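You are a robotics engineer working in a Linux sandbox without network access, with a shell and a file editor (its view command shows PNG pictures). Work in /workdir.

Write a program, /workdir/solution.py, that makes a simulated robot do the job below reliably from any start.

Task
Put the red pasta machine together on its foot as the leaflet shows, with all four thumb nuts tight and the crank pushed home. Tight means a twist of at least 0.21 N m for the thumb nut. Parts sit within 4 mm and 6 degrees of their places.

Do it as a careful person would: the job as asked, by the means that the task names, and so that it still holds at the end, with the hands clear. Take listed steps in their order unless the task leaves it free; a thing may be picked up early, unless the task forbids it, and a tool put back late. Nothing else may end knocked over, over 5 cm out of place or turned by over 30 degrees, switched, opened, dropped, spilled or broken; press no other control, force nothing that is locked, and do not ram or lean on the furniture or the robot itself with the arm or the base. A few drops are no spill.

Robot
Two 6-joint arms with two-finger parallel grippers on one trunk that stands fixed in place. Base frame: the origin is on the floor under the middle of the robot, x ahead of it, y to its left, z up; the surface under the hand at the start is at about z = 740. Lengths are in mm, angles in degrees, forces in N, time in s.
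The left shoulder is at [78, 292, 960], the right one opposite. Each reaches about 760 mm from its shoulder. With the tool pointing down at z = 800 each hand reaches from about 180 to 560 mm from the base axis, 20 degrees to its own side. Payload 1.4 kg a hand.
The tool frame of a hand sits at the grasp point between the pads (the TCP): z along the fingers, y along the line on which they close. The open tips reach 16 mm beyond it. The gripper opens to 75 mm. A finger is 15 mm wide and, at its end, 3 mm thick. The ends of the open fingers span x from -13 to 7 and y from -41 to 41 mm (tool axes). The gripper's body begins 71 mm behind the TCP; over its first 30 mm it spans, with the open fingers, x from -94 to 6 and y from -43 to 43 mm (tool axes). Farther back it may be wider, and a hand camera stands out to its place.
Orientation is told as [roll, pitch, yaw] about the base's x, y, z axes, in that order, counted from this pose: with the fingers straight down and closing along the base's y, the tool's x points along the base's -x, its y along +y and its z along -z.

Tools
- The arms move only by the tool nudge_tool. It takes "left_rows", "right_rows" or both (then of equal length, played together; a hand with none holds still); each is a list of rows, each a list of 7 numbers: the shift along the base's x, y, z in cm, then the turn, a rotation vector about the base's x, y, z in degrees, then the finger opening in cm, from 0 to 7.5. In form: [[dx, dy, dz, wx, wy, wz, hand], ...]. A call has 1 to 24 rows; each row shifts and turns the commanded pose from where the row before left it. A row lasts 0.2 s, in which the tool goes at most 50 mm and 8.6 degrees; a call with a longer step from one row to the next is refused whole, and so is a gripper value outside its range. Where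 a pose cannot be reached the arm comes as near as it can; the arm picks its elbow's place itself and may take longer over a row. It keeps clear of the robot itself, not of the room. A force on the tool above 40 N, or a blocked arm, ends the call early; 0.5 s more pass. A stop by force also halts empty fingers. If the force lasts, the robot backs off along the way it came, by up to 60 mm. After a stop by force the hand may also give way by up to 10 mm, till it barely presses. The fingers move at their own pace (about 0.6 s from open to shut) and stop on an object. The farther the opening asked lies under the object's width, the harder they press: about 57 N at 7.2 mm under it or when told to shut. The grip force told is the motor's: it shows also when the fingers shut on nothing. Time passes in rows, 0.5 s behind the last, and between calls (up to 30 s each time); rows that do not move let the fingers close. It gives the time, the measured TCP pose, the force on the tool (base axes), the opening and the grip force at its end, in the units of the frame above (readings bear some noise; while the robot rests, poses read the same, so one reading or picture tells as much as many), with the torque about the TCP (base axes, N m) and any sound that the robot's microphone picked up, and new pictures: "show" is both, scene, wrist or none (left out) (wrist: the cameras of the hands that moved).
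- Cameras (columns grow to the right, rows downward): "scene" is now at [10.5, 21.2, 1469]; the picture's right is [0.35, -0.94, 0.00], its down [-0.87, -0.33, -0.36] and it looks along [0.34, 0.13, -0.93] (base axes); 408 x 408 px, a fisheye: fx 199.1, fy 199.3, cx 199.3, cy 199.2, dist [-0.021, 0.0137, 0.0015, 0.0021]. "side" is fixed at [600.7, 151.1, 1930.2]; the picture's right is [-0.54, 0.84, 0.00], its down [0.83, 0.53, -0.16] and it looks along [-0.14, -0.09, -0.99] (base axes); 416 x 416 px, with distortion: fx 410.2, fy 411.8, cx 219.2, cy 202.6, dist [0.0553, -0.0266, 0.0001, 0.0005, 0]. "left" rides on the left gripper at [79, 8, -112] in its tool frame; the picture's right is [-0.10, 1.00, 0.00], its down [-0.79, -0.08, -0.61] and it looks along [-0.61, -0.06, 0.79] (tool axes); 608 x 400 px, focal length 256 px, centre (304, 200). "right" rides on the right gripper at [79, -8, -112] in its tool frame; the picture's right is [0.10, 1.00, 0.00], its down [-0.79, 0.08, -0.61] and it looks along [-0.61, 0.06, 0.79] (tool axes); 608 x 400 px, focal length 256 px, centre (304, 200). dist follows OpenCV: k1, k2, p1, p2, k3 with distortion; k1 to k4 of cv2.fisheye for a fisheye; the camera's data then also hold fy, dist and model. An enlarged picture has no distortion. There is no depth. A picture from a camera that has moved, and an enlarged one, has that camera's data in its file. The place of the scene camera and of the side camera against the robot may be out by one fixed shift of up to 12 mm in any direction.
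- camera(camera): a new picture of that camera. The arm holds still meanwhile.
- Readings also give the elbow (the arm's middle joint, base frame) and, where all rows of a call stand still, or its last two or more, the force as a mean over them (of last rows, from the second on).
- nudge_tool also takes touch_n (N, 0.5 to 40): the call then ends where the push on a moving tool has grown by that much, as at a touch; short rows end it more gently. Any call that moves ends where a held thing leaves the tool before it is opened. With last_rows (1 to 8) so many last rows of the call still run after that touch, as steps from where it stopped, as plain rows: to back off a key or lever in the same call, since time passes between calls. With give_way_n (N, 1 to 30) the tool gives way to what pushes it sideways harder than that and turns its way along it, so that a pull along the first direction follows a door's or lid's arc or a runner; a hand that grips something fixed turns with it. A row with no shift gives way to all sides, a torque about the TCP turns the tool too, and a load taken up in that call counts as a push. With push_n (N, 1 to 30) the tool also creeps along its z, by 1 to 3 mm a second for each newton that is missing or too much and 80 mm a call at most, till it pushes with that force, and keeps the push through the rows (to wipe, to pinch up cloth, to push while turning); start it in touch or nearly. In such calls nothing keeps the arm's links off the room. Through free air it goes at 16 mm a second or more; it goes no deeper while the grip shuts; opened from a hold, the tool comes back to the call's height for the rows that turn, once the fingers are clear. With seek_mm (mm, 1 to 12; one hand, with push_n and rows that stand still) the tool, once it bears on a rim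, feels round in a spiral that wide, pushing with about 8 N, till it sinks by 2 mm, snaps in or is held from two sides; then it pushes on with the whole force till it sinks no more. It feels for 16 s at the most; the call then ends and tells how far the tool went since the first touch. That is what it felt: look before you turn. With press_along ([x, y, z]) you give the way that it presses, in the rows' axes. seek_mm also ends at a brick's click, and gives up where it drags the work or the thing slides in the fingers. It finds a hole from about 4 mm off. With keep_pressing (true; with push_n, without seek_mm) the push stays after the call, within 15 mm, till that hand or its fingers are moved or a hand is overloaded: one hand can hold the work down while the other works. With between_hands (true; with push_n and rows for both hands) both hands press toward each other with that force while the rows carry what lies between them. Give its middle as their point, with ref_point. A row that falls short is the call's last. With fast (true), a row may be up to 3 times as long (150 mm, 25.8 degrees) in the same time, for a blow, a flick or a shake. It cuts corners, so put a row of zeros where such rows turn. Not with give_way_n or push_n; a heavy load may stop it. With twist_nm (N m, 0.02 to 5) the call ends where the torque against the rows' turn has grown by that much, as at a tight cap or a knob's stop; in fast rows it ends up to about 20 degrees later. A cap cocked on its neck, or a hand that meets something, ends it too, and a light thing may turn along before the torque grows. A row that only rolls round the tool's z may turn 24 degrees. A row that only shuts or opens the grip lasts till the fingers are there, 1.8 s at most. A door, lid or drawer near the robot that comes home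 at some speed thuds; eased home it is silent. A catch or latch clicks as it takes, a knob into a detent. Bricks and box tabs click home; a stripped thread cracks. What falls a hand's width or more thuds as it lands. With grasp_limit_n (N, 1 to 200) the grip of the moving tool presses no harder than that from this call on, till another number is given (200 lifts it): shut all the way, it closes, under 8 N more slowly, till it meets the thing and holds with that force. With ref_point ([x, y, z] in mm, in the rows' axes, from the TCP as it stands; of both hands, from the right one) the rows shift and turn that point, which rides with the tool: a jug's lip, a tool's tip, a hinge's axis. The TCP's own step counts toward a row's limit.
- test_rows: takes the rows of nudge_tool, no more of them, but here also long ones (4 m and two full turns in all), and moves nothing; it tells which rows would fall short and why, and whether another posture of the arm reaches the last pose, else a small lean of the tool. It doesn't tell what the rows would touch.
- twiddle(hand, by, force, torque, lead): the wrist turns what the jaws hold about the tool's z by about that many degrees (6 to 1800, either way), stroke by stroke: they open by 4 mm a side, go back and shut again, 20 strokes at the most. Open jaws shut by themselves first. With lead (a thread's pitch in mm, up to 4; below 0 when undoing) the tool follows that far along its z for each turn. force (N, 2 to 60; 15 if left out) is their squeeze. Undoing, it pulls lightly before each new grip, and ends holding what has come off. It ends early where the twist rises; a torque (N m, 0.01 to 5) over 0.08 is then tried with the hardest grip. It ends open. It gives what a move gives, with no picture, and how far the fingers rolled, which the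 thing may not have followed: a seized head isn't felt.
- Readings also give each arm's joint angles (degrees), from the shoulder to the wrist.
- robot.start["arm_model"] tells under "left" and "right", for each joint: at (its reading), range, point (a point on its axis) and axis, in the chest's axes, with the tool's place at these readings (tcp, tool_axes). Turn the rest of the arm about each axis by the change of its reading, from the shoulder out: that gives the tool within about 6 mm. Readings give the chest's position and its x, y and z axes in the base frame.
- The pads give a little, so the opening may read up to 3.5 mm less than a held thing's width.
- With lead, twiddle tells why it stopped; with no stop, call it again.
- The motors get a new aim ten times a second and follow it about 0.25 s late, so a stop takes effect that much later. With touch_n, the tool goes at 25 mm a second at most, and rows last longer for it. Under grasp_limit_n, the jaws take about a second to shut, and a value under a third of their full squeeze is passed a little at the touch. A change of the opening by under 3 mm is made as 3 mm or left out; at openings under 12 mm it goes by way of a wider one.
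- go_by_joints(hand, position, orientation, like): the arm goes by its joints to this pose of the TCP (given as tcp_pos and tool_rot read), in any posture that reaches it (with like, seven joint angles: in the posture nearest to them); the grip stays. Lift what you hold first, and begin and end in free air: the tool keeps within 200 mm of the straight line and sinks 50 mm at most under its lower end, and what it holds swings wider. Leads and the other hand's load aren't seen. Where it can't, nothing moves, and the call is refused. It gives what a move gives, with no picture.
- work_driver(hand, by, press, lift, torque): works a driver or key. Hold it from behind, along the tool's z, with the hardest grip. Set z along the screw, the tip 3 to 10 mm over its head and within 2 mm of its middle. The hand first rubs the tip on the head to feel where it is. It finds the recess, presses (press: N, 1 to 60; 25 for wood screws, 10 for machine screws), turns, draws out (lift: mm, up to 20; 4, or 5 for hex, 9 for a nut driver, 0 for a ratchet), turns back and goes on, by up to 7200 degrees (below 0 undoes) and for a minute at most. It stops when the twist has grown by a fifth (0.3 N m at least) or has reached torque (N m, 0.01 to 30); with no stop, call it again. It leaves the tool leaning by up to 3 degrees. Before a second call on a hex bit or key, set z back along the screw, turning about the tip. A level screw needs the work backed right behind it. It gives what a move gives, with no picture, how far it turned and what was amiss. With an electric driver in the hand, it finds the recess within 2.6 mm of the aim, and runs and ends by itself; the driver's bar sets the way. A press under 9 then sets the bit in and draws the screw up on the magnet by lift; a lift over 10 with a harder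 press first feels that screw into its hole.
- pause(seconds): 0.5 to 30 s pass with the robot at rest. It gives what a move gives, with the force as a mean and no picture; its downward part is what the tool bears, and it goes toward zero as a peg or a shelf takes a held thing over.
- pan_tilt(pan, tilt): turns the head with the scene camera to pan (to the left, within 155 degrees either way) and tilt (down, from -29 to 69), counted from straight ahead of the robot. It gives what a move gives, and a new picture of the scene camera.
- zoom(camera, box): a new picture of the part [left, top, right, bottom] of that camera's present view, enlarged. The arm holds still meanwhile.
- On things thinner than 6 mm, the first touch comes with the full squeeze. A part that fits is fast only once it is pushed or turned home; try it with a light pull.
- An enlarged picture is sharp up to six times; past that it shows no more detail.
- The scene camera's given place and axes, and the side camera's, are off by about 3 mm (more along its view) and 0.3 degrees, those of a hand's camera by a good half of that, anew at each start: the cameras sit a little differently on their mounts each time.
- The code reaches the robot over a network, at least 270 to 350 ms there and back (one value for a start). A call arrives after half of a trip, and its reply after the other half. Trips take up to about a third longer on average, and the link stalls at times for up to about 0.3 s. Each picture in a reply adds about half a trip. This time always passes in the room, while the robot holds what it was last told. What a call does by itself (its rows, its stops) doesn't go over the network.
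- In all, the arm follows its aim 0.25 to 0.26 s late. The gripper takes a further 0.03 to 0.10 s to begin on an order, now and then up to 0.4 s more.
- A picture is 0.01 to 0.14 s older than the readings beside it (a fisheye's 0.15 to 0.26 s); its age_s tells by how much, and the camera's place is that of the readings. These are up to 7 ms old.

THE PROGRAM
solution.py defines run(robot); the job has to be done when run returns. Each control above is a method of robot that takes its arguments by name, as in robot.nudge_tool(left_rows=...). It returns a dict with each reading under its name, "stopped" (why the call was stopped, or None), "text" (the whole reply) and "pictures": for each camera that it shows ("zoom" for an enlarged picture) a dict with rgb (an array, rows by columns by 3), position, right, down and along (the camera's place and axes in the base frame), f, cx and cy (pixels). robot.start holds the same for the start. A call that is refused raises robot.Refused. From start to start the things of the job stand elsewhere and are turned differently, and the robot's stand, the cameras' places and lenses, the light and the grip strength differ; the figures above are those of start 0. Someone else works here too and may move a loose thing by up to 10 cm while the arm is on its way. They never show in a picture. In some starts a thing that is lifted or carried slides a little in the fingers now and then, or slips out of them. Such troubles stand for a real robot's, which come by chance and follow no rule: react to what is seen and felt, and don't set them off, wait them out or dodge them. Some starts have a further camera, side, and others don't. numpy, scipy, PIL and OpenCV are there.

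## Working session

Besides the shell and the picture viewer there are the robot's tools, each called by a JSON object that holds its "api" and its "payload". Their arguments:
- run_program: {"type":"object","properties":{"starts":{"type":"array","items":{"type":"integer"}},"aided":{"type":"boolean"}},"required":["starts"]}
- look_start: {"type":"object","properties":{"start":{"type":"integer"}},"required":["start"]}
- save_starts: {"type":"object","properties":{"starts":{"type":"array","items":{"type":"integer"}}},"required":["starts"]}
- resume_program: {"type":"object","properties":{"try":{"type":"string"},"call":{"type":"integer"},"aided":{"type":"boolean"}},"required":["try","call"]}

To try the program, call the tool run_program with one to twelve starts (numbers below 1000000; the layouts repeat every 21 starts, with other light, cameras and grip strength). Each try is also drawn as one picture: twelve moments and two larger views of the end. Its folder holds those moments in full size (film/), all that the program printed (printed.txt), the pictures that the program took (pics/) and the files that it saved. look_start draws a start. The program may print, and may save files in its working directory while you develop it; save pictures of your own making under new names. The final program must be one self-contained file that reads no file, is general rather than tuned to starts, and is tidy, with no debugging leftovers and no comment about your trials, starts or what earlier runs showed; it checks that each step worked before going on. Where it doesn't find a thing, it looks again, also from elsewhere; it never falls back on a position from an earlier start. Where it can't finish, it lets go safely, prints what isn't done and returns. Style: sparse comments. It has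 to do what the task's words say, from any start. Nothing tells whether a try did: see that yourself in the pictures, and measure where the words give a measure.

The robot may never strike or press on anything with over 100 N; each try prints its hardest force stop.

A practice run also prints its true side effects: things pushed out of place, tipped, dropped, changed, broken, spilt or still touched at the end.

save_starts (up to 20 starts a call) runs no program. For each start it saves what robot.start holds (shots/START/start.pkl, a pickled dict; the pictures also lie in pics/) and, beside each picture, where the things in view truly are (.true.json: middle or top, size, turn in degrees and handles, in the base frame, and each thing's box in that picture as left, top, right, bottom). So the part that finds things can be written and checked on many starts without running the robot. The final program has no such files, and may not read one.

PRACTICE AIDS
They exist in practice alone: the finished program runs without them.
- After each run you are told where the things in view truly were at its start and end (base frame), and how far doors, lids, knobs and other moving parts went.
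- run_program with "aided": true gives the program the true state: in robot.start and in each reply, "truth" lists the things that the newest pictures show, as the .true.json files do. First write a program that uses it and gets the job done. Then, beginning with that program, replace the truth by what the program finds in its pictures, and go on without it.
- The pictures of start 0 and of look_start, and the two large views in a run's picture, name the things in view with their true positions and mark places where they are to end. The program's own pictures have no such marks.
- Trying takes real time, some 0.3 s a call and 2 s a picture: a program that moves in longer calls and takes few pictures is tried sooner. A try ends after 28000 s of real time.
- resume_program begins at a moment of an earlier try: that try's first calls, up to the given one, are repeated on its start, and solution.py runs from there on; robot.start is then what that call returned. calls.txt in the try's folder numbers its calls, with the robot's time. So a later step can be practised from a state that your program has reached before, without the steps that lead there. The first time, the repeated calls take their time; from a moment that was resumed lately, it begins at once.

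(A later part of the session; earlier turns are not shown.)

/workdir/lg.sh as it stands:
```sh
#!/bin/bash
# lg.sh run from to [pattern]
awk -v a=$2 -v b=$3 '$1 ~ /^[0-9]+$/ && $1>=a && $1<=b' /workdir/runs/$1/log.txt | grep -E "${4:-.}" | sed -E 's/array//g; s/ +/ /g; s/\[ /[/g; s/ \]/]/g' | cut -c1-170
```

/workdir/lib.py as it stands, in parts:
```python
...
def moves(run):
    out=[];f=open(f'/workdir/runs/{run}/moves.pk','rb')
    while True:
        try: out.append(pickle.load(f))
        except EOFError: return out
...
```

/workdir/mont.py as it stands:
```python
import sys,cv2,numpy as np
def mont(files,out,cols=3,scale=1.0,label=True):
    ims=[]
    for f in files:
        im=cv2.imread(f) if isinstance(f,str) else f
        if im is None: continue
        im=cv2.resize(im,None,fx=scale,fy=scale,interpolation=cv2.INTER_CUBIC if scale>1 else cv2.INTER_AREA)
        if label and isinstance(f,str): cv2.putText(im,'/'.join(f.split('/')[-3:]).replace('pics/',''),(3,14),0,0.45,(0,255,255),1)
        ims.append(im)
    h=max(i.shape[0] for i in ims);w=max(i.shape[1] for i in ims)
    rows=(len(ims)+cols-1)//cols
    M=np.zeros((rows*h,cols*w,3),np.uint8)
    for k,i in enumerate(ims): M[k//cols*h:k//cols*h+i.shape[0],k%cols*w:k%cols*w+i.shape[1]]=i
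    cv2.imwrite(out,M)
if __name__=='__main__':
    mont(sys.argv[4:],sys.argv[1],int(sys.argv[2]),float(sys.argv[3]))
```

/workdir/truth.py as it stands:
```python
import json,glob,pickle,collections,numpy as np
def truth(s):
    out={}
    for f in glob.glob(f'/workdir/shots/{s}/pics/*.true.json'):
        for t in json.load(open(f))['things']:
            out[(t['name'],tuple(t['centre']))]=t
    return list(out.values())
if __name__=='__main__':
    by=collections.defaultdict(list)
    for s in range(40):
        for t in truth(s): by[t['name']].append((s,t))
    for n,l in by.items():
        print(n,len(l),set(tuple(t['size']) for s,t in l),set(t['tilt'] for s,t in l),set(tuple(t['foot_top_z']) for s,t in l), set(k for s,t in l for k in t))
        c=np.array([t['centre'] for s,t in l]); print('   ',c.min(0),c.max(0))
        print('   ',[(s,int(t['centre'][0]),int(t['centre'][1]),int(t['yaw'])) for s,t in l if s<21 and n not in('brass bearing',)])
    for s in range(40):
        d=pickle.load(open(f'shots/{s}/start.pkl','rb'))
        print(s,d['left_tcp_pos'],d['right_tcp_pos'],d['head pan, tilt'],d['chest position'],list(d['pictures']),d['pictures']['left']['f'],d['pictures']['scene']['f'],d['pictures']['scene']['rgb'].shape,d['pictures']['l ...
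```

{"api": "run_program", "payload": {"starts": [39,60,18,47], "aided": true}}

```text
start 39: the program ran to its end; ended at 133 s after 61 calls; force stops 0; side effects: none; picture: runs/028_start39/film.png
truly, at the start (base frame, mm): dial side frame middle [568.0, 171.0, 771.0], turned -166.0 degrees; crank side frame middle [737.0, -163.0, 771.0], turned 92.0 degrees; dough chute middle [371.0, 50.0, 758.0], turned -107.0 degrees; scraper middle [736.0, 0.0, 747.0], turned -76.0 degrees; steel roller middle [341.0, -262.0, 760.0], turned -87.0 degrees; yoke middle [505.0, 164.0, 760.0], turned -8.0 degrees; scraper middle [513.0, -274.0, 754.0], turned -165.0 degrees; steel roller middle [394.0, -259.0, 760.0], turned -87.0 degrees; yoke middle [410.0, 447.0, 760.0], turned 157.0 degrees; brass bearing middle [489.0, 348.0, 755.0], turned -64.0 degrees; brass bearing middle [555.0, 494.0, 755.0], turned -111.0 degrees; brass bearing middle [318.0, 179.0, 755.0], turned 79.0 degrees; brass bearing middle [525.0, 262.0, 755.0], turned -148.0 degrees; hopper middle [411.0, 252.0, 758.0], turned -79.0 degrees; crank middle [438.0, -442.0, 750.0], turned -60.0 degrees; thumb nut middle [631.0, -152.0, 748.0], turned 24.0 degrees
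truly, at the end (base frame, mm): dial side frame middle [568.0, 171.0, 771.0], turned -166.0 degrees; crank side frame middle [339.0, -505.0, 771.0], turned -30.0 degrees; dough chute middle [371.0, 50.0, 758.0], turned -107.0 degrees; scraper middle [296.0, 17.0, 747.0], turned 90.0 degrees; steel roller middle [341.0, -262.0, 760.0], turned -87.0 degrees; yoke middle [505.0, 164.0, 760.0], turned -8.0 degrees; scraper middle [513.0, -274.0, 754.0], turned -165.0 degrees; steel roller middle [394.0, -259.0, 760.0], turned -87.0 degrees; yoke middle [410.0, 447.0, 760.0], turned 157.0 degrees; brass bearing middle [489.0, 348.0, 755.0], turned -64.0 degrees; brass bearing middle [555.0, 494.0, 755.0], turned -111.0 degrees; brass bearing middle [318.0, 179.0, 755.0], turned 79.0 degrees; brass bearing middle [525.0, 262.0, 755.0], turned -148.0 degrees; hopper middle [411.0, 252.0, 758.0], turned -79.0 degrees; crank middle [438.0, -442.0, 750.0], turned -60.0 degrees; thumb nut middle [631.0, -152.0, 748.0], turned 24.0 degrees
left 19 calls 61 sim 132 real 243 cpu 21

start 60: the program ran to its end; ended at 201 s after 98 calls; force stops 1, the hardest at 40 N; side effects: none; picture: runs/028_start60/film.png
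truly, at the start (base frame, mm): dial side frame middle [568.0, 171.0, 771.0], turned -166.0 degrees; crank side frame middle [737.0, -163.0, 771.0], turned 92.0 degrees; dough chute middle [371.0, 50.0, 758.0], turned -107.0 degrees; scraper middle [736.0, 0.0, 747.0], turned -76.0 degrees; steel roller middle [341.0, -262.0, 760.0], turned -87.0 degrees; yoke middle [505.0, 164.0, 760.0], turned -8.0 degrees; scraper middle [513.0, -274.0, 754.0], turned -165.0 degrees; steel roller middle [393.0, -259.0, 760.0], turned -87.0 degrees; yoke middle [410.0, 446.0, 760.0], turned 157.0 degrees; brass bearing middle [489.0, 348.0, 755.0], turned -64.0 degrees; brass bearing middle [555.0, 494.0, 755.0], turned -111.0 degrees; brass bearing middle [318.0, 178.0, 755.0], turned 79.0 degrees; brass bearing middle [525.0, 262.0, 755.0], turned -148.0 degrees; hopper middle [411.0, 252.0, 758.0], turned -79.0 degrees; crank middle [438.0, -442.0, 750.0], turned -60.0 degrees; thumb nut middle [631.0, -152.0, 748.0], turned 24.0 degrees
truly, at the end (base frame, mm): dial side frame middle [568.0, 171.0, 771.0], turned -166.0 degrees; crank side frame middle [338.0, -502.0, 771.0], turned -30.0 degrees; dough chute middle [371.0, 50.0, 758.0], turned -107.0 degrees; scraper middle [747.0, 3.0, 742.0], turned -73.0 degrees; steel roller middle [341.0, -262.0, 760.0], turned -87.0 degrees; yoke middle [505.0, 164.0, 760.0], turned -8.0 degrees; scraper middle [513.0, -274.0, 754.0], turned -165.0 degrees; steel roller middle [393.0, -259.0, 760.0], turned -87.0 degrees; yoke middle [410.0, 446.0, 760.0], turned 157.0 degrees; brass bearing middle [489.0, 348.0, 755.0], turned -64.0 degrees; brass bearing middle [555.0, 494.0, 755.0], turned -111.0 degrees; brass bearing middle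 [318.0, 178.0, 755.0], turned 79.0 degrees; brass bearing middle [525.0, 262.0, 755.0], turned -148.0 degrees; hopper middle [411.0, 252.0, 758.0], turned -79.0 degrees; crank middle [438.0, -442.0, 750.0], turned -60.0 degrees; thumb nut middle [631.0, -152.0, 748.0], turned 24.0 degrees
left 19 calls 97 sim 200 real 335 cpu 46

start 18: the program ran to its end; ended at 138 s after 60 calls; force stops 0; side effects: none; picture: runs/028_start18/film.png
truly, at the start (base frame, mm): dial side frame middle [568.0, 171.0, 771.0], turned -166.0 degrees; crank side frame middle [737.0, -163.0, 771.0], turned 92.0 degrees; dough chute middle [371.0, 50.0, 758.0], turned -107.0 degrees; scraper middle [736.0, 0.0, 747.0], turned -76.0 degrees; steel roller middle [341.0, -262.0, 760.0], turned -87.0 degrees; yoke middle [505.0, 164.0, 760.0], turned -8.0 degrees; scraper middle [513.0, -274.0, 754.0], turned -165.0 degrees; steel roller middle [393.0, -259.0, 760.0], turned -87.0 degrees; yoke middle [410.0, 446.0, 760.0], turned 157.0 degrees; brass bearing middle [489.0, 348.0, 755.0], turned -64.0 degrees; brass bearing middle [555.0, 494.0, 755.0], turned -111.0 degrees; brass bearing middle [318.0, 178.0, 755.0], turned 79.0 degrees; brass bearing middle [525.0, 262.0, 755.0], turned -148.0 degrees; hopper middle [411.0, 252.0, 758.0], turned -79.0 degrees; crank middle [438.0, -442.0, 750.0], turned -60.0 degrees; thumb nut middle [631.0, -152.0, 748.0], turned 24.0 degrees
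truly, at the end (base frame, mm): dial side frame middle [568.0, 171.0, 771.0], turned -166.0 degrees; crank side frame middle [315.0, -80.0, 771.0], turned -150.0 degrees; dough chute middle [371.0, 50.0, 758.0], turned -107.0 degrees; scraper middle [364.0, -497.0, 747.0], turned 0.0 degrees; steel roller middle [341.0, -262.0, 760.0], turned -87.0 degrees; yoke middle [505.0, 164.0, 760.0], turned -8.0 degrees; scraper middle [513.0, -274.0, 754.0], turned -165.0 degrees; steel roller middle [393.0, -259.0, 760.0], turned -87.0 degrees; yoke middle [410.0, 446.0, 760.0], turned 157.0 degrees; brass bearing middle [489.0, 348.0, 755.0], turned -64.0 degrees; brass bearing middle [555.0, 494.0, 755.0], turned -111.0 degrees; brass bearing middle [318.0, 178.0, 755.0], turned 79.0 degrees; brass bearing middle [525.0, 262.0, 755.0], turned -148.0 degrees; hopper middle [411.0, 252.0, 758.0], turned -79.0 degrees; crank middle [438.0, -442.0, 750.0], turned -60.0 degrees; thumb nut middle [631.0, -152.0, 748.0], turned 24.0 degrees
left 19 calls 60 sim 138 real 241 cpu 24

start 47: the program ran to its end; ended at 149 s after 67 calls; force stops 0; side effects: none; picture: runs/028_start47/film.png
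truly, at the start (base frame, mm): dial side frame middle [720.0, -44.0, 771.0], turned -121.0 degrees; crank side frame middle [542.0, -498.0, 771.0], turned 4.0 degrees; dough chute middle [350.0, -2.0, 758.0], turned 14.0 degrees; scraper middle [746.0, -166.0, 747.0], turned -48.0 degrees; steel roller middle [305.0, -204.0, 752.0], turned -94.0 degrees; yoke middle [520.0, 216.0, 760.0], turned -25.0 degrees; scraper middle [537.0, -195.0, 754.0], turned 159.0 degrees; steel roller middle [411.0, -232.0, 760.0], turned -96.0 degrees; yoke middle [337.0, 187.0, 760.0], turned 173.0 degrees; brass bearing middle [503.0, 500.0, 755.0], turned 14.0 degrees; brass bearing middle [585.0, 117.0, 755.0], turned -174.0 degrees; brass bearing middle [578.0, 321.0, 755.0], turned 129.0 degrees; brass bearing middle [431.0, 326.0, 755.0], turned -100.0 degrees; hopper middle [417.0, 199.0, 758.0], turned 79.0 degrees; crank middle [452.0, -425.0, 750.0], turned -103.0 degrees; thumb nut middle [695.0, -318.0, 748.0], turned -46.0 degrees
truly, at the end (base frame, mm): dial side frame middle [330.0, 93.0, 771.0], turned -119.0 degrees; crank side frame middle [542.0, -498.0, 771.0], turned 4.0 degrees; dough chute middle [350.0, -2.0, 758.0], turned 14.0 degrees; scraper middle [338.0, -478.0, 747.0], turned -61.0 degrees; steel roller middle [305.0, -204.0, 752.0], turned -94.0 degrees; yoke middle [520.0, 216.0, 760.0], turned -25.0 degrees; scraper middle [537.0, -195.0, 754.0], turned 159.0 degrees; steel roller middle [411.0, -232.0, 760.0], turned -96.0 degrees; yoke middle [337.0, 187.0, 760.0], turned 173.0 degrees; brass bearing middle [503.0, 500.0, 755.0], turned 14.0 degrees; brass bearing middle [585.0, 117.0, 755.0], turned -174.0 degrees; brass bearing middle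 [578.0, 321.0, 755.0], turned 129.0 degrees; brass bearing middle [431.0, 326.0, 755.0], turned -100.0 degrees; hopper middle [417.0, 199.0, 758.0], turned 79.0 degrees; crank middle [452.0, -425.0, 750.0], turned -103.0 degrees; thumb nut middle [695.0, -318.0, 748.0], turned -46.0 degrees
left 19 calls 67 sim 148 real 247 cpu 23
```

```bash
cd /workdir; for s in 39 60 18 47; do echo "-- $s"; grep -E "== |TROUBLE|landed|slid|shut at|width|dragged|touch|above" runs/028_start$s/log.txt | sed -E 's/array//g; s/ +/ /g; s/\[ /[/g; s/ \]/]/g' | cut -c1-190; done; ls runs/028_start60/n | tr '\n' ' '
```

```text
-- 39
 11 10 == crank frame right from [741.56 -161.22 770.94] to [324.8 -497. 740.] cost 15.9 final 0 rough 0 gap 9 lean 45 45 slant [0. 0. 0.] pinch [-30. 0. 47.] [0. 1. 0.]
 26 61 width 21.8 of 22
 35 80 == scraper right from [741.38 1.48 747.48] to [305. 25. 740.] cost 33.7 final 0 rough 1 gap 3 lean 55 0 slant [-55. 0. 0.] pinch [0. -66. 12.] [1. 0. 0.]
 44 98 landed at [-12.42 -3.12 1.84 -0.02 0.52 0.2]
 45 100 landed at [-12.13 -3.11 1.83 0.02 0.48 0.28]
 47 103 slid to [-0.6 0.75 1.94 0.12 0.4 0.39] [-2.2 -1.4 0.4]
 50 108 shut at [5.98 1.35 3.76 0.54 0.46 0.52] [-1.2 -0.9 0.6]
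 51 108 width 2.8 of 4
-- 60
 11 10 == crank frame right from [738.48 -163.5 770.94] to [324.8 -497. 740.] cost 15.2 final 0 rough 0 gap 9 lean 45 45 slant [0. 0. 0.] pinch [-30. 0. 47.] [0. 1. 0.]
 28 64 width 21.8 of 22
 37 83 == scraper right from [739.04 -1.03 747.48] to [305. 25. 740.] cost 33.8 final 0 rough 1 gap 3 lean 52 0 slant [-52. -0. 0.] pinch [0. -66. 12.] [1. 0. 0.]
 46 100 landed at [-13.31 -1.39 1.95 -0.23 0.05 -0.01]
 47 102 landed at [-12.79 -0.96 1.82 -0.04 -0.56 0.09]
 49 106 slid to [4.88 2.42 17.86 0.53 -1.72 0.22] [-6. -1.6 1.9]
 51 107 TROUBLE stopped in row 3 (right hand): the force on the tool passed its limit at 40 N (the readings are from after the stop); the commanded pose is now the measured one
 51 107 == scraper right from [740.87 -1.16 747.85] to [305. 25. 740.] cost 37.4 final 0 rough 1 gap 3 lean 53 0 slant [-52. -0. 0.] pinch [0. -66. 12.] [1. 0. 0.]
 60 123 landed at [-10.48 0.24 14.82 2.3 -0.32 -0.2]
 61 125 landed at [-10.47 0.6 15.53 2.59 -0.63 -0.25]
 63 129 slid to [4.81 3.94 18.61 0.85 -1.71 0.41] [-5.2 -2. 3.3]
 66 134 shut at [7.95 3.93 21.14 0.83 -1.37 0.48] [1.3 0.1 1.1]
 67 134 width 0.0 of 4
 69 138 TROUBLE missed the scraper
 79 144 == drag scraper right [747.17 6.95 746.76] [-49.5 -49.5 0.] cost 65.3
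 82 160 TROUBLE the scraper is not as it seemed
 92 168 == dial frame left from [571.8 170.68 770.88] to [516.79 86.76 788.] cost 4.7 final 1 rough 0 gap 9 lean 18 18 slant [0. 0. 0.] pinch [-30. 0. 47.] [0. 1. 0.]
-- 18
 11 10 == crank frame right from [733.83 -161.79 770.96] to [310.2 -72. 740.] cost 14.1 final 0 rough 0 gap 9 lean 45 45 slant [0. 0. 0.] pinch [-30. 0. 47.] [0. 1. 0.]
 27 62 width 22.0 of 22
 36 84 == scraper right from [733.7 1.14 747.49] to [355. -500. 740.] cost 32.0 final 0 rough 1 gap 3 lean 52 0 slant [-52. -0. 0.] pinch [0. -66. 12.] [1. 0. 0.]
 44 104 landed at [-12.25 -5.82 2.17 -0.15 0.48 -0.32]
 45 106 landed at [-12.19 -5.93 2.18 -0.12 0.48 -0.3]
 47 109 slid to [2.49 -0.25 2.44 0.46 -0.95 0.03] [5.7 1.7 1.1]
 50 114 shut at [10.98 0.57 8.01 0.85 -1.19 0.01] [-2. -0.8 0.9]
 51 114 width 2.6 of 4
-- 47
 11 11 == scraper right from [745.97 -160.81 747.49] to [330. -475. 740.] cost 27.4 final 0 rough 1 gap 3 lean 52 0 slant [-52. -0. 0.] pinch [0. 66. 12.] [1. 0. 0.]
 25 54 landed at [-10.76 -7.57 2.89 0.12 0.52 0.07]
 26 56 landed at [-11.35 -7.04 2.97 0.15 0.58 0.09]
 28 59 slid to [-2.86 -1.31 4.12 0.16 0.92 0.44] [2.8 0.9 -0.3]
 29 61 slid to [-0.39 1.83 7.17 0.04 -0.25 0.63] [-6.2 -0.4 1.8]
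 32 66 shut at [3.56 6.19 4.31 0.29 0.49 0.53] [-3.4 0.5 1.3]
 33 66 width 3.1 of 4
 45 94 == dial frame right from [720.85 -38.22 770.94] to [327. 94.8 740.] cost 23.1 final 0 rough 1 gap 9 lean 49 36 slant [-29. -0. 20.] pinch [-1.76 0. 56.43] [0. 1. 0.]
 57 124 width 21.6 of 22
0014_fingers.jpg 0014_fingers.pk 0015_anchor.jpg 0015_anchor.pk 0017_anchor.jpg 0017_anchor.pk 0019_anchor.jpg 0019_anchor.pk 0021_spot.jpg 0021_spot.pk 0023_spot.jpg 0023_spot.pk 0030_load.jpg 0030_load.pk 0033_load.jpg 0033_load.pk 0037_spot.jpg 0037_spot.pk 0041_spot.jpg 0041_spot.pk 0043_spot.jpg 0043_spot.pk 0048_look.jpg 0050_look.jpg 0054_spot.jpg 0054_spot.pk 0056_spot.jpg 0056_spot.pk 0062_look.jpg 0064_look.jpg 0067_look.jpg 0079_review.jpg 0082_spot.jpg 0082_spot.pk 0092_review.jpg 0095_fingers.jpg 0095_fingers.pk 0096_anchor.jpg 0096_anchor.pk 
```

```bash
cd /workdir; python mont.py v/a.png 3 1 runs/028_start60/n/{0043_spot,0048_look,0050_look,0056_spot,0062_look,0064_look}.jpg; ./lg.sh 028_start60 37 66; python - <<'E'
import pickle
from lib import *
m=moves('028_start60')
print(type(m[0]), m[0].keys() if isinstance(m[0],dict) else len(m[0]))
E
```

```text
 37 83 spot [(([-1.04, -3.19, 2.86, -1.03, 1.09, 0.33]), 'agree 0.94 q 0.83 shown 0.79')]
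 37 83 frames [(1971, 140, -120), (1659, 127, 60), (2162, 155, -120), (2055, 133, 60)]
 37 83 CHECKPOINT 19
 37 83 == scraper right from [739.04 -1.03 747.48] to [305. 25. 740.] cost 33.8 final 0 rough 1 gap 3 lean 52 0 slant [-52. -0. 0.] pinch [0. -66. 12.] [1. 0. 0.]
 38 85 reset moved [0.16 -0.01 -0.01 0.01 -0.05 0.02]
 40 92 travel right 22 rows; miss [0.08 0.47 -0.37 0.46 0.35 0.02] [-0.67 -0.32 -4.34] bias [0.08 -0.38 -0.21 -0.02 -0.17 -0.18]
 41 92 spot [(([3.26, -0.53, 0.92, -0.06, -0.63, -0.84]), 'agree 0.98 q 0.90 shown 0.37')]
 43 95 spot [(([-1. , 0.39, 0.15, -0.01, -0.09, 0.07]), 'agree 0.97 q 0.90 shown 0.30')]
 45 99 pulse [0. 0. 0. -0.5 0.49 0.21] got [0.06 0.08 -0.16 -0.13 0.49 0.05]
 46 100 landed at [-13.31 -1.39 1.95 -0.23 0.05 -0.01]
 47 102 landed at [-12.79 -0.96 1.82 -0.04 -0.56 0.09]
 49 106 slid to [4.88 2.42 17.86 0.53 -1.72 0.22] [-6. -1.6 1.9]
 51 107 TEXT stopped in row 3 (right hand): the force on the tool passed its limit at 40 N (the readings are from after the stop); the commanded pose is now the measured 
 51 107 TROUBLE stopped in row 3 (right hand): the force on the tool passed its limit at 40 N (the readings are from after the stop); the commanded pose is now the measur
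 51 107 CHECKPOINT 19
 51 107 == scraper right from [740.87 -1.16 747.85] to [305. 25. 740.] cost 37.4 final 0 rough 1 gap 3 lean 53 0 slant [-52. -0. 0.] pinch [0. -66. 12.] [1. 0. 0.]
 52 109 reset moved [-0. 0.33 -0.54 0.09 -0.03 -0.03]
 53 111 travel right 4 rows; miss [-0.11 0.16 -0.62 0.31 -0.5 -0.] [1.35 0.56 1.76] bias [0.08 -0.41 0.19 -0.13 -0.03 -0.18]
 54 111 spot [(([6.3 , 10.04, -1.3 , 2.46, -6.78, 3.57]), 'agree 0.61 q 0.67 shown 0.31')]
 56 115 spot [(([2.82, -1.02, 0.85, 4.53, -15.42, -0.24]), 'agree 0.51 q 0.64 shown 0.33')]
 58 120 pulse [0. 0. 0. 2.24 0.7 -1.49] got [-0.02 -0.05 0.02 0.08 0. -0.05]
 59 122 pulse [0. 0. 0. 2.26 0.64 -1.45] got [0.04 -0.03 0. 0.1 0.06 0.]
 60 123 landed at [-10.48 0.24 14.82 2.3 -0.32 -0.2]
 61 125 landed at [-10.47 0.6 15.53 2.59 -0.63 -0.25]
 63 129 slid to [4.81 3.94 18.61 0.85 -1.71 0.41] [-5.2 -2. 3.3]
 66 134 shut at [7.95 3.93 21.14 0.83 -1.37 0.48] [1.3 0.1 1.1]
<class 'dict'> dict_keys(['n', 'side', 'q0', 'aims', 'q', 'by', 'free', 'held', 'in_hand', 'force', 'error', 'torque'])
```

View /workdir/v/a.png

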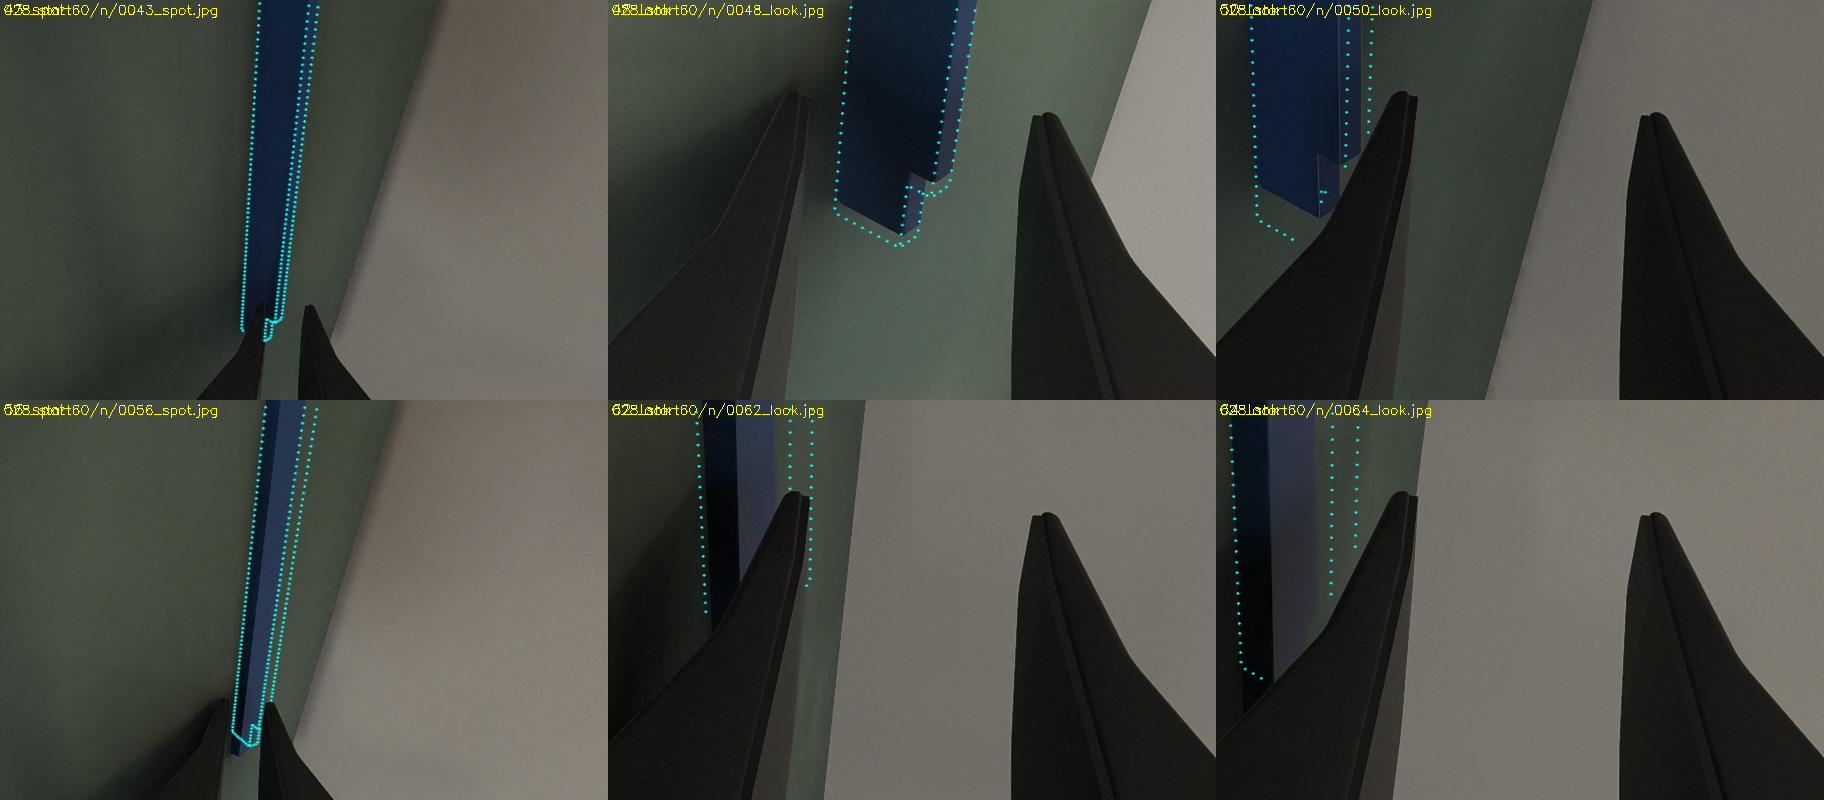

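```bash
cd /workdir; cat src/h_eyes.py
```

```text
# ---------------------------------------------------------------- looking

class Eyes:
    """Takes pictures and reads from them where the arms, the machine and the parts are."""

    def __init__(self, robot, bench, arms):
        self.robot, self.bench, self.arms = robot, bench, arms
        self.whole, self.head_shift = None, np.eye(4)

    def overview(self):
        """The whole table through the head camera, enlarged piece by piece."""
        whole = self.whole = self.robot.pan_tilt(pan=0, tilt=55)['pictures']['scene']
        pixels = to_pixels(whole, [(x, y, TABLE_Z) for x in (215, 500, 870) for y in (-700, 0, 700)])
        low, high, tile = pixels.min(0), pixels.max(0), whole['rgb'].shape[1] / 5
        xs, ys = (np.linspace(a, b - tile, int(np.ceil((b - a) / (0.9 * tile) - 0.1))) for a, b in zip(low, high))
        tiles = [self.robot.zoom(camera='scene', box=[*map(float, (x, y, x + tile, y + tile))])['pictures']['zoom']
                 for x in xs for y in ys]
        return View(stitched(whole, tiles), picture_place(whole))

    def survey(self):
        view = self.overview()
        told = view.place
        self.bench.survey(view)
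        self.head_shift = view.place @ inv(told)

    def look(self, arm, points=None, margin=12.0):
        """A picture from a hand's camera, enlarged to the points if there are any."""
        size = arm.lens.size
        low, high = np.zeros(2), size
        if points is not None:
            arm.lens.place = arm.camera()
            pixels, margin = arm.lens.pixels(points), margin * arm.lens.scale(points.mean(0))
            low, high = (pixels.min(0) - margin).clip(0, size), (pixels.max(0) + margin).clip(0, size)
        span = size * np.clip(((high - low) / size).max(), 0.2, 1)
        low = ((low + high - span) / 2).clip(0, size - span)
        picture = self.robot.zoom(camera=arm.name, box=[*map(float, low), *map(float, low + span)])['pictures']['zoom']
        return View(picture, arm.camera())

    def machine(self, but=None):
        return [self.bench.foot.body()] + [t.body() for t in self.bench.things if t.fitted and t is not but]

    def loose(self, arm, also=None):
        return [t.body() for t in self.bench.things if not t.fitted or t is also] + arm.gripper()

    def anchor(self, arm, view, but=None):
        """Sets the arm's error right by the machine in a picture; tells whether that worked."""
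        bodies, screens = self.machine(but), self.loose(arm, but)
        centre = self.bench.foot.middle()
        doubt = 4 * arm.doubt(centre) + spread(EYE, 1, 1, 1, 0.3, 0.3, 0.3)
        off = np.sqrt(np.trace(doubt[:3, :3])) / 2
        first = int(np.clip(2.5 * off * view.scale(centre), 7, 16))
        fit = view.fit(bodies, doubt, screens, reaches=(first, first * 2 // 3, 5, 4))
        if off > 6:
            shifts = itertools.product(range(-51, 52, 17), repeat=2)
            others = [view.fit(bodies, doubt, screens, pose(EYE, view.place[:3, :2] @ s), (16, 16, 11, 7, 4)) for s in shifts]
            fit = max([fit] + others, key=lambda f: (f.quality - 0.3) * f.count)
        if fit.quality < 0.72:
            others = [view.fit(bodies, doubt, screens, shifted(fit.motion, s * step), (14, 9, 5, 4))
                      for step in (view.place[:3, :3] * (4, 4, 7)).T for s in BOTH]
            fit = max([fit] + others, key=lambda f: f.quality + 0.04 * (f is fit))
        self.note(view, 'anchor', fit, bodies, screens)  # DEBUG
        if fit.quality < (0.55 if off > 6 else 0.4) or fit.count < (900 if off > 6 else 150):
            arm.error_cov = arm.error_cov + np.diag(arm.ERROR_SIGMAS ** 2) / 8 * (fit.count > 900 and off < 20)
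            return False
        arm.learn(lambda error: arm.camera(error=error), inv(fit.motion) @ view.place, centre, fit.information)
        view.place = inv(fit.motion) @ view.place
        return True

    def glance(self, point):
        """The machine round a point through the head camera, whose place is set right by it."""
        at, half = to_pixels(self.whole, apply(inv(self.head_shift), point)), self.whole['rgb'].shape[1] / 12
        picture = self.robot.zoom(camera='scene', box=[*map(float, at - half), *map(float, at + half)])['pictures']['zoom']
        view = View(picture, self.head_shift @ picture_place(picture))
        view.balls = np.array([(*apply(links[int(k)], centre), radius) for links in (arm.links() for arm in self.arms)
                               for k, *centre, radius in ARM_BALLS])
        screens = self.loose(self.arms[0]) + self.arms[1].gripper()
        fit = view.fit(self.machine(), spread(EYE, 2, 2, 2, 0.3, 0.3, 0.3), screens, reaches=(7, 5, 4))
        self.note(view, 'glance', fit, self.machine(), screens)  # DEBUG
        if fit.quality > 0.4 and fit.count > 200:
            self.head_shift, view.place = inv(fit.motion) @ self.head_shift, inv(fit.motion) @ view.place
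        return view

    def gauge_fingers(self, arm, view):
        """Learns how the camera sits on the hand from the fingers in its picture."""
        place_of = lambda error: nudged(arm.mount, error[9:15])
        view.place, fingers = place_of(arm.error), arm.gripper(np.eye(4))[:2]
        fit = view.fit(fingers, spread(EYE, 2.5, 2.5, 2.5, 0.25, 0.25, 0.25), reaches=(16, 12, 8, 5, 4))
        self.note(view, 'fingers', fit, fingers, [])  # DEBUG
        if fit.quality > 0.3:
            arm.learn(place_of, inv(fit.motion) @ view.place, fit.centre, fit.information, (0.6, 0.5))

    def level(self, arm, view, thing, fit):
        """A part that lies flat on the table tells how high and how upright the camera is."""
        flat = self.bench.rested(thing.shape, levelled(thing), thing.middle())
        off = offset(flat, thing.place)
        if norm(off[3:]) < 4 and abs(off[2]) < 14 and not self.bench.near_rack(thing.shape, thing.place):
            planar = fit.information[:, [0, 1, 5]]
            information = fit.information - planar @ np.linalg.solve(planar[[0, 1, 5]] + 1e-4 * EYE, planar.T)
            seen = flat @ inv(thing.place) @ view.place
            arm.learn(lambda error: arm.camera(error=error), seen, thing.middle(), information, (1.2, 0.8))
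            thing.place, view.place = arm.camera() @ inv(view.place) @ thing.place, arm.camera()

    def spot(self, arm, thing, doubt, trusting=True, again=True):
        """Finds a loose part afresh within some mm of where it was; tells whether it is there.

        A part that is hidden from here can only be taken on trust."""
        bench = self.bench
        if bench.in_machine(thing) and not any(giver.held for giver in self.arms):
            return self.fix(arm, thing)
        view = self.look(arm, apply(thing.place, thing.shape.corners), 12 + 2 * doubt)
        screens = bench.bodies([thing]) + arm.gripper()
        for giver in self.arms:
            if giver.held is thing:
                return self.spot_held(view, thing, screens + giver.gripper(), doubt)
        if not view.shows(thing.body(), screens):
            self.anchor(arm, self.look(arm))
            return trusting
        bench.prepare(view, screens)
        seen = bench.refind(view, thing, screens, doubt)
        seen.good |= seen.sharp
        askew = max(rest[2] @ seen.place[2, :3] for rest in RESTS[thing.kind]) < 0.95 and thing.kind not in ROUND
        if doubt > 3 and (thing.upset or askew or not seen.good or seen.quality < 0.62):
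            others = [s for rest in RESTS[thing.kind] for s in bench.search(
                view, thing.kind, bench.turns(thing.kind, rest), view.pixels(thing.middle()), 30, screens, 3)]
            log('     others', [(round(s.score), round(s.outline), s.good, s.place[2, :3]) for s in [seen] + others])  # DEBUG
            seen = max([seen] + others, key=lambda s: s.good * (1e4 + s.worth * (1.15 - 0.3 * askew if s is seen else 1)))
        self.note_sighting(view, thing, [seen], screens)  # DEBUG
        if seen.good:
            thing.place, thing.upset = seen.place, False
            if doubt > 3:
                self.level(arm, view, thing, seen.fit)
                if thing.kind in FRAMES:
                    bench.tell_frames_apart(view, [thing], arm.gripper())
        elif again and doubt > 3 and self.anchor(arm, self.look(arm)):
            return self.spot(arm, thing, doubt, trusting, False)
        return seen.good

    def spot_held(self, view, thing, screens, doubt):
        shifts = itertools.product(np.linspace(-2, 2, doubt) * doubt, repeat=2)
        starts = [thing.place] + [shifted(thing.place, view.place[:3, :2] @ shift) for shift in shifts]
        _, fit, place = max((self.weigh([view], thing, start, spread(EYE, *[doubt] * 3, 2, 2, 2), screens, 14) for start in starts),
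                            key=lambda r: r[0])
        self.note(view, 'held', Fit(place @ inv(thing.place), thing.middle(), 0, fit.quality, fit.count), [thing.body()], screens)  # DEBUG
        thing.place = place if fit.quality > 0.5 else thing.place
        return fit.quality > 0.5

    def weigh(self, views, thing, start, covariance, screens, first=10):
        """Fits a part from a start in one or two pictures: how much speaks for the outcome, the fit and the place."""
        fit = views[0].fit([(thing.shape, start)], covariance, screens, np.eye(4), (first, first * 2 // 3, 5, 4), *views[1:])
        place, rating = fit.motion @ start, 6 * (fit.quality - 0.4) * fit.count / views[0].scale(fit.centre)
        if MAIN_MATERIAL[thing.kind] in (RED, BRASS, BLUE):
            rating += sum(view.classify().colour_fit((thing.shape, place), screens) for view in views) * min(1, 20 / thing.shape.radius) ** 0.5
        return rating, fit, place

    def gauge_load(self, arm, view, slip=1.0, head=None):
        """Measures how the part sits in the hand; tells whether it is there, as far as can be seen."""
        thing, tool = arm.held, view.place @ inv(arm.camera()) @ arm.tool()
        screens, pinch, across = arm.gripper(tool) + self.bench.bodies([thing]), apply(tool, PINCH), tool[:3, 1]
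        reach = lever(apply(tool @ arm.last_seen, thing.shape.middle) - pinch)
        doubt = reach @ spread(tool, 2.5 * slip, 1.2, 2.5 * slip, 1.5 * slip, 4 * slip, 1.5 * slip) @ reach.T
        views, first = [view] + [head] * bool(head), int(np.clip(3 * slip * view.scale(pinch), 6, 18))
        if not any(view.shows((thing.shape, tool @ arm.last_seen), screens, 0.1) for view in views):
            log('     load hidden')  # DEBUG
            return True
        rating, fit, place = self.weigh(views, thing, tool @ arm.last_seen, doubt, screens, first)
        for _ in range(3):
            down = unit(np.cross(across, place[:3, np.argmax((thing.shape.high - thing.shape.low) * (1 - np.abs(across @ place[:3, :3])))]))
            slides, turns = [(3, 0), (0, 3)], (5, 10, 16) * bool(head)
            if fit.quality < 0.66:
                slides, turns = slides + [(8, 0), (14, 0), (20, 0), (0, 8), (6, 4), (6, -4)], (5, 10, 16, 24, 33, 45, 60)
            twists = [np.r_[s * (a * np.cross(down, across) + b * down), 0, 0, 0] for s in BOTH for a, b in slides if a < thing.shape.radius / 2]
            twists += [np.r_[0, 0, 0, s * a * across] for s in BOTH for a in turns]
            starts = [nudged(place, twist, pinch) for twist in twists] + [tool @ arm.as_taken]
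            other = max((self.weigh(views, thing, start, doubt, screens, max(first, 12)) for start in starts), key=lambda o: o[0])
            if other[1].quality < 0.5 or other[0] < rating * (1.01 if head or other[1].quality > fit.quality + 0.04 else 1.15):
                break
            rating, fit, place = other
        self.note(view, 'load', Fit(place @ inv(tool @ arm.last_seen), apply(tool @ arm.last_seen, thing.shape.middle), 0, fit.quality, fit.count), [(thing.shape, tool @ arm.last_seen)], screens)  # DEBUG
        if head: overlay(head, 'headload', [([(thing.shape, place)], (255, 255, 0))], screens)  # DEBUG
        if fit.quality < 0.4:
            return False
        # in_hand also takes up what the picture tells of the hand's place beyond the arm's error.
        arm.last_seen, arm.in_hand = inv(tool) @ place, inv(arm.tool()) @ place
        arm.carry()
        return True

    def fix(self, arm, thing, least=0.5):
        """Finds a part in or on the machine near where it is thought to be, with two cameras; tells whether it is there."""
        view = self.look(arm, apply(thing.place, thing.shape.corners), 40)
        self.anchor(arm, view)
        views, screens = [view, self.glance(thing.middle())], self.bench.bodies([thing]) + arm.gripper()
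        rating, fit, place = self.weigh(views, thing, thing.place, spread(EYE, 1.2, 1.2, 1.5, 1, 1, 1), screens)
        for size in (8, 5, 3):
            if fit.quality > 0.66:
                break
            turns = np.clip(size * 70 / thing.shape.radius * np.array([1, 2, 1]), 0, 35)
            starts = [nudged(place, RANDOM.normal(size=6) * np.r_[size, size, size, turns], apply(place, thing.shape.middle))
                      for _ in range(30)]
            doubt = spread(EYE, 5, 5, 5, 5, 8, 5)
            rough = sorted((self.weigh(views[1:], thing, start, doubt, screens, 12) for start in starts), key=lambda r: -r[0])
            other = max((self.weigh(views, thing, r[2], doubt, screens, 16) for r in rough[:8]), key=lambda r: r[0])
            rating, fit, place = other if other[0] > rating + 0.25 * abs(rating) else (rating, fit, place)
        self.note(view, 'fix', Fit(place @ inv(thing.place), thing.middle(), 0, fit.quality, fit.count), [thing.body()], screens)  # DEBUG
        overlay(views[1], 'headfix', [([(thing.shape, place)], (255, 255, 0))], screens)  # DEBUG
        if fit.quality > least:
            thing.place = place
        return fit.quality > least

    def find_fallen(self, arm, thing, place):
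        """Looks for a part that has left the hand over the machine; tells whether it lies there."""
        for fall in (3, 15, 30, 50, 75):
            thing.place = shifted(place, -fall * UP)
            if self.bench.in_machine(thing) and self.fix(arm, thing, 0.6):
                return True
        return False

    def check_seat(self, arm, thing, seat):
        """Looks at a part that has been let go; tells whether it sits as it should."""
        thing.place, thing.fitted = seat, False
        if not self.fix(arm, thing):
            raise Lost(thing)
        if misfit(thing, seat) < 1:
            thing.place, thing.fitted = seat, True
        return thing.fitted

    def gauge_stud(self, arm, seat):
        """A nut's seat, set right by the tip of its stud, which has play in the yoke."""
        view = self.look(arm, apply(seat, SHAPES['nut'].corners), 32)
        self.anchor(arm, view)
        fit = view.fit([(SHAPES['stud'], seat)], spread(EYE, 0.8, 0.8, 0.12, 0.01, 0.01, 0.01),
                       self.machine()[1:] + self.loose(arm), reaches=(12, 8, 5, 4))
        self.note(view, 'stud', fit, [(SHAPES['stud'], seat)], self.machine()[1:] + self.loose(arm))  # DEBUG
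        return shifted(seat, fit.twist[:3] * (fit.quality > 0.6))

    def gauge_nut(self, arm, nut, seat):
        """Measures how high a nut stands on its stud; tells whether it is seen there."""
        view = self.look(arm, apply(nut.place, nut.shape.corners), 60)
        self.anchor(arm, view, nut)
        screens = self.bench.bodies([nut]) + arm.gripper()
        fits = [view.fit([(nut.shape, seat)], spread(EYE, 0.5, 0.5, 4, 0.7, 0.7, 10), screens, shifted(np.eye(4), z * UP), (7, 5, 4))
                for z in (0, 2, 4, 6)]
        fit = max(fits, key=lambda f: f.quality)
        self.note(view, 'nut', fit, [(nut.shape, seat)], screens)  # DEBUG
        if fit.quality > 0.55:
            nut.place = shifted(seat, np.clip(0.3 * (nut.place - seat)[2, 3] + 0.7 * fit.twist[2], 0, 8) * UP)
        return fit.quality > 0.55

    def gauge_crank(self, arm, crank, seat):
        """Measures how far the crank stands out and how it hangs."""
        view = self.look(arm, apply(seat, crank.shape.corners), 40)
        self.anchor(arm, view, crank)
        views, screens = [view, self.glance(crank.middle())], self.bench.bodies([crank]) + arm.gripper()
        starts = [seat @ pose(rx(3) @ ry(a), (0, -out, 0.8)) for a in range(-24, 25, 6) for out in (2.5, 6, 10)]
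        doubt = spread(seat, 2, 2.5, 0.6, 1.5, 4, 1)
        _, fit, place = max((self.weigh(views, crank, start, doubt, screens) for start in starts), key=lambda r: r[0])
        self.note(view, 'crank', Fit(place @ inv(seat), crank.middle(), 0, fit.quality, fit.count), [(crank.shape, seat)], screens)  # DEBUG
        overlay(views[1], 'headcrank', [([(crank.shape, place)], (255, 255, 0))], screens)  # DEBUG
        if fit.quality < 0.5:
            raise Lost(crank)
        crank.place = place
        log('   crank', offset(inv(seat) @ crank.place, np.eye(4)), true_of('crank', crank.middle()))  # DEBUG
        return offset(inv(seat) @ crank.place, np.eye(4))

    def find_missing(self, view, screens, sway=0.0):
        for fallen in (False, True):
            if self.bench.missing():
                found = self.bench.discover(view, screens, sway, fallen)
                for thing in found:
                    thing.upset = thing.unproven = True
                log('   found', [(t.kind, t.middle(), t.place[2, :3]) for t in found], 'missing', self.bench.missing())  # DEBUG
        overlay(view, 'review', [(self.bench.bodies(), (255, 255, 0))], screens)  # DEBUG

    def review(self, view):
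        """Forgets the loose parts that a picture doesn't show where they were."""
        bench = self.bench
        for thing in [t for t in bench.things if not t.fitted and not bench.in_machine(t)]:
            others = bench.bodies([thing])
            if view.inside(view.pixels(thing.middle()), 20):
                bench.prepare(view, others)
                seen = bench.settle(view, thing.kind, thing.place, others, 3)
                if seen.shown > 0.5 and not seen.good:
                    log('   forgot', thing.kind, thing.middle(), seen.agreement, seen.quality)  # DEBUG
                    bench.things.remove(thing)

    def look_round(self, arm):
        """Looks for the missing parts through a hand's camera, enlarging its picture piece by piece."""
        self.anchor(arm, self.look(arm))
        for corner in itertools.product((0, 0.275, 0.55), (0.1, 0.55)):
            box = np.r_[corner, np.add(corner, 0.45)] * np.tile(arm.lens.size, 2)
            view = View(self.robot.zoom(camera=arm.name, box=box.tolist())['pictures']['zoom'], arm.camera())
            self.find_missing(view, arm.gripper(), 4)

    def look_over(self):
        view = self.overview()
        fit = view.fit(self.machine(), spread(EYE, 10, 10, 10, 0.4, 0.4, 0.4), reaches=(6, 4, 4),
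                       start=inv(self.head_shift))
        view.place = inv(fit.motion) @ view.place
        self.review(view)
        self.find_missing(view, [])
```

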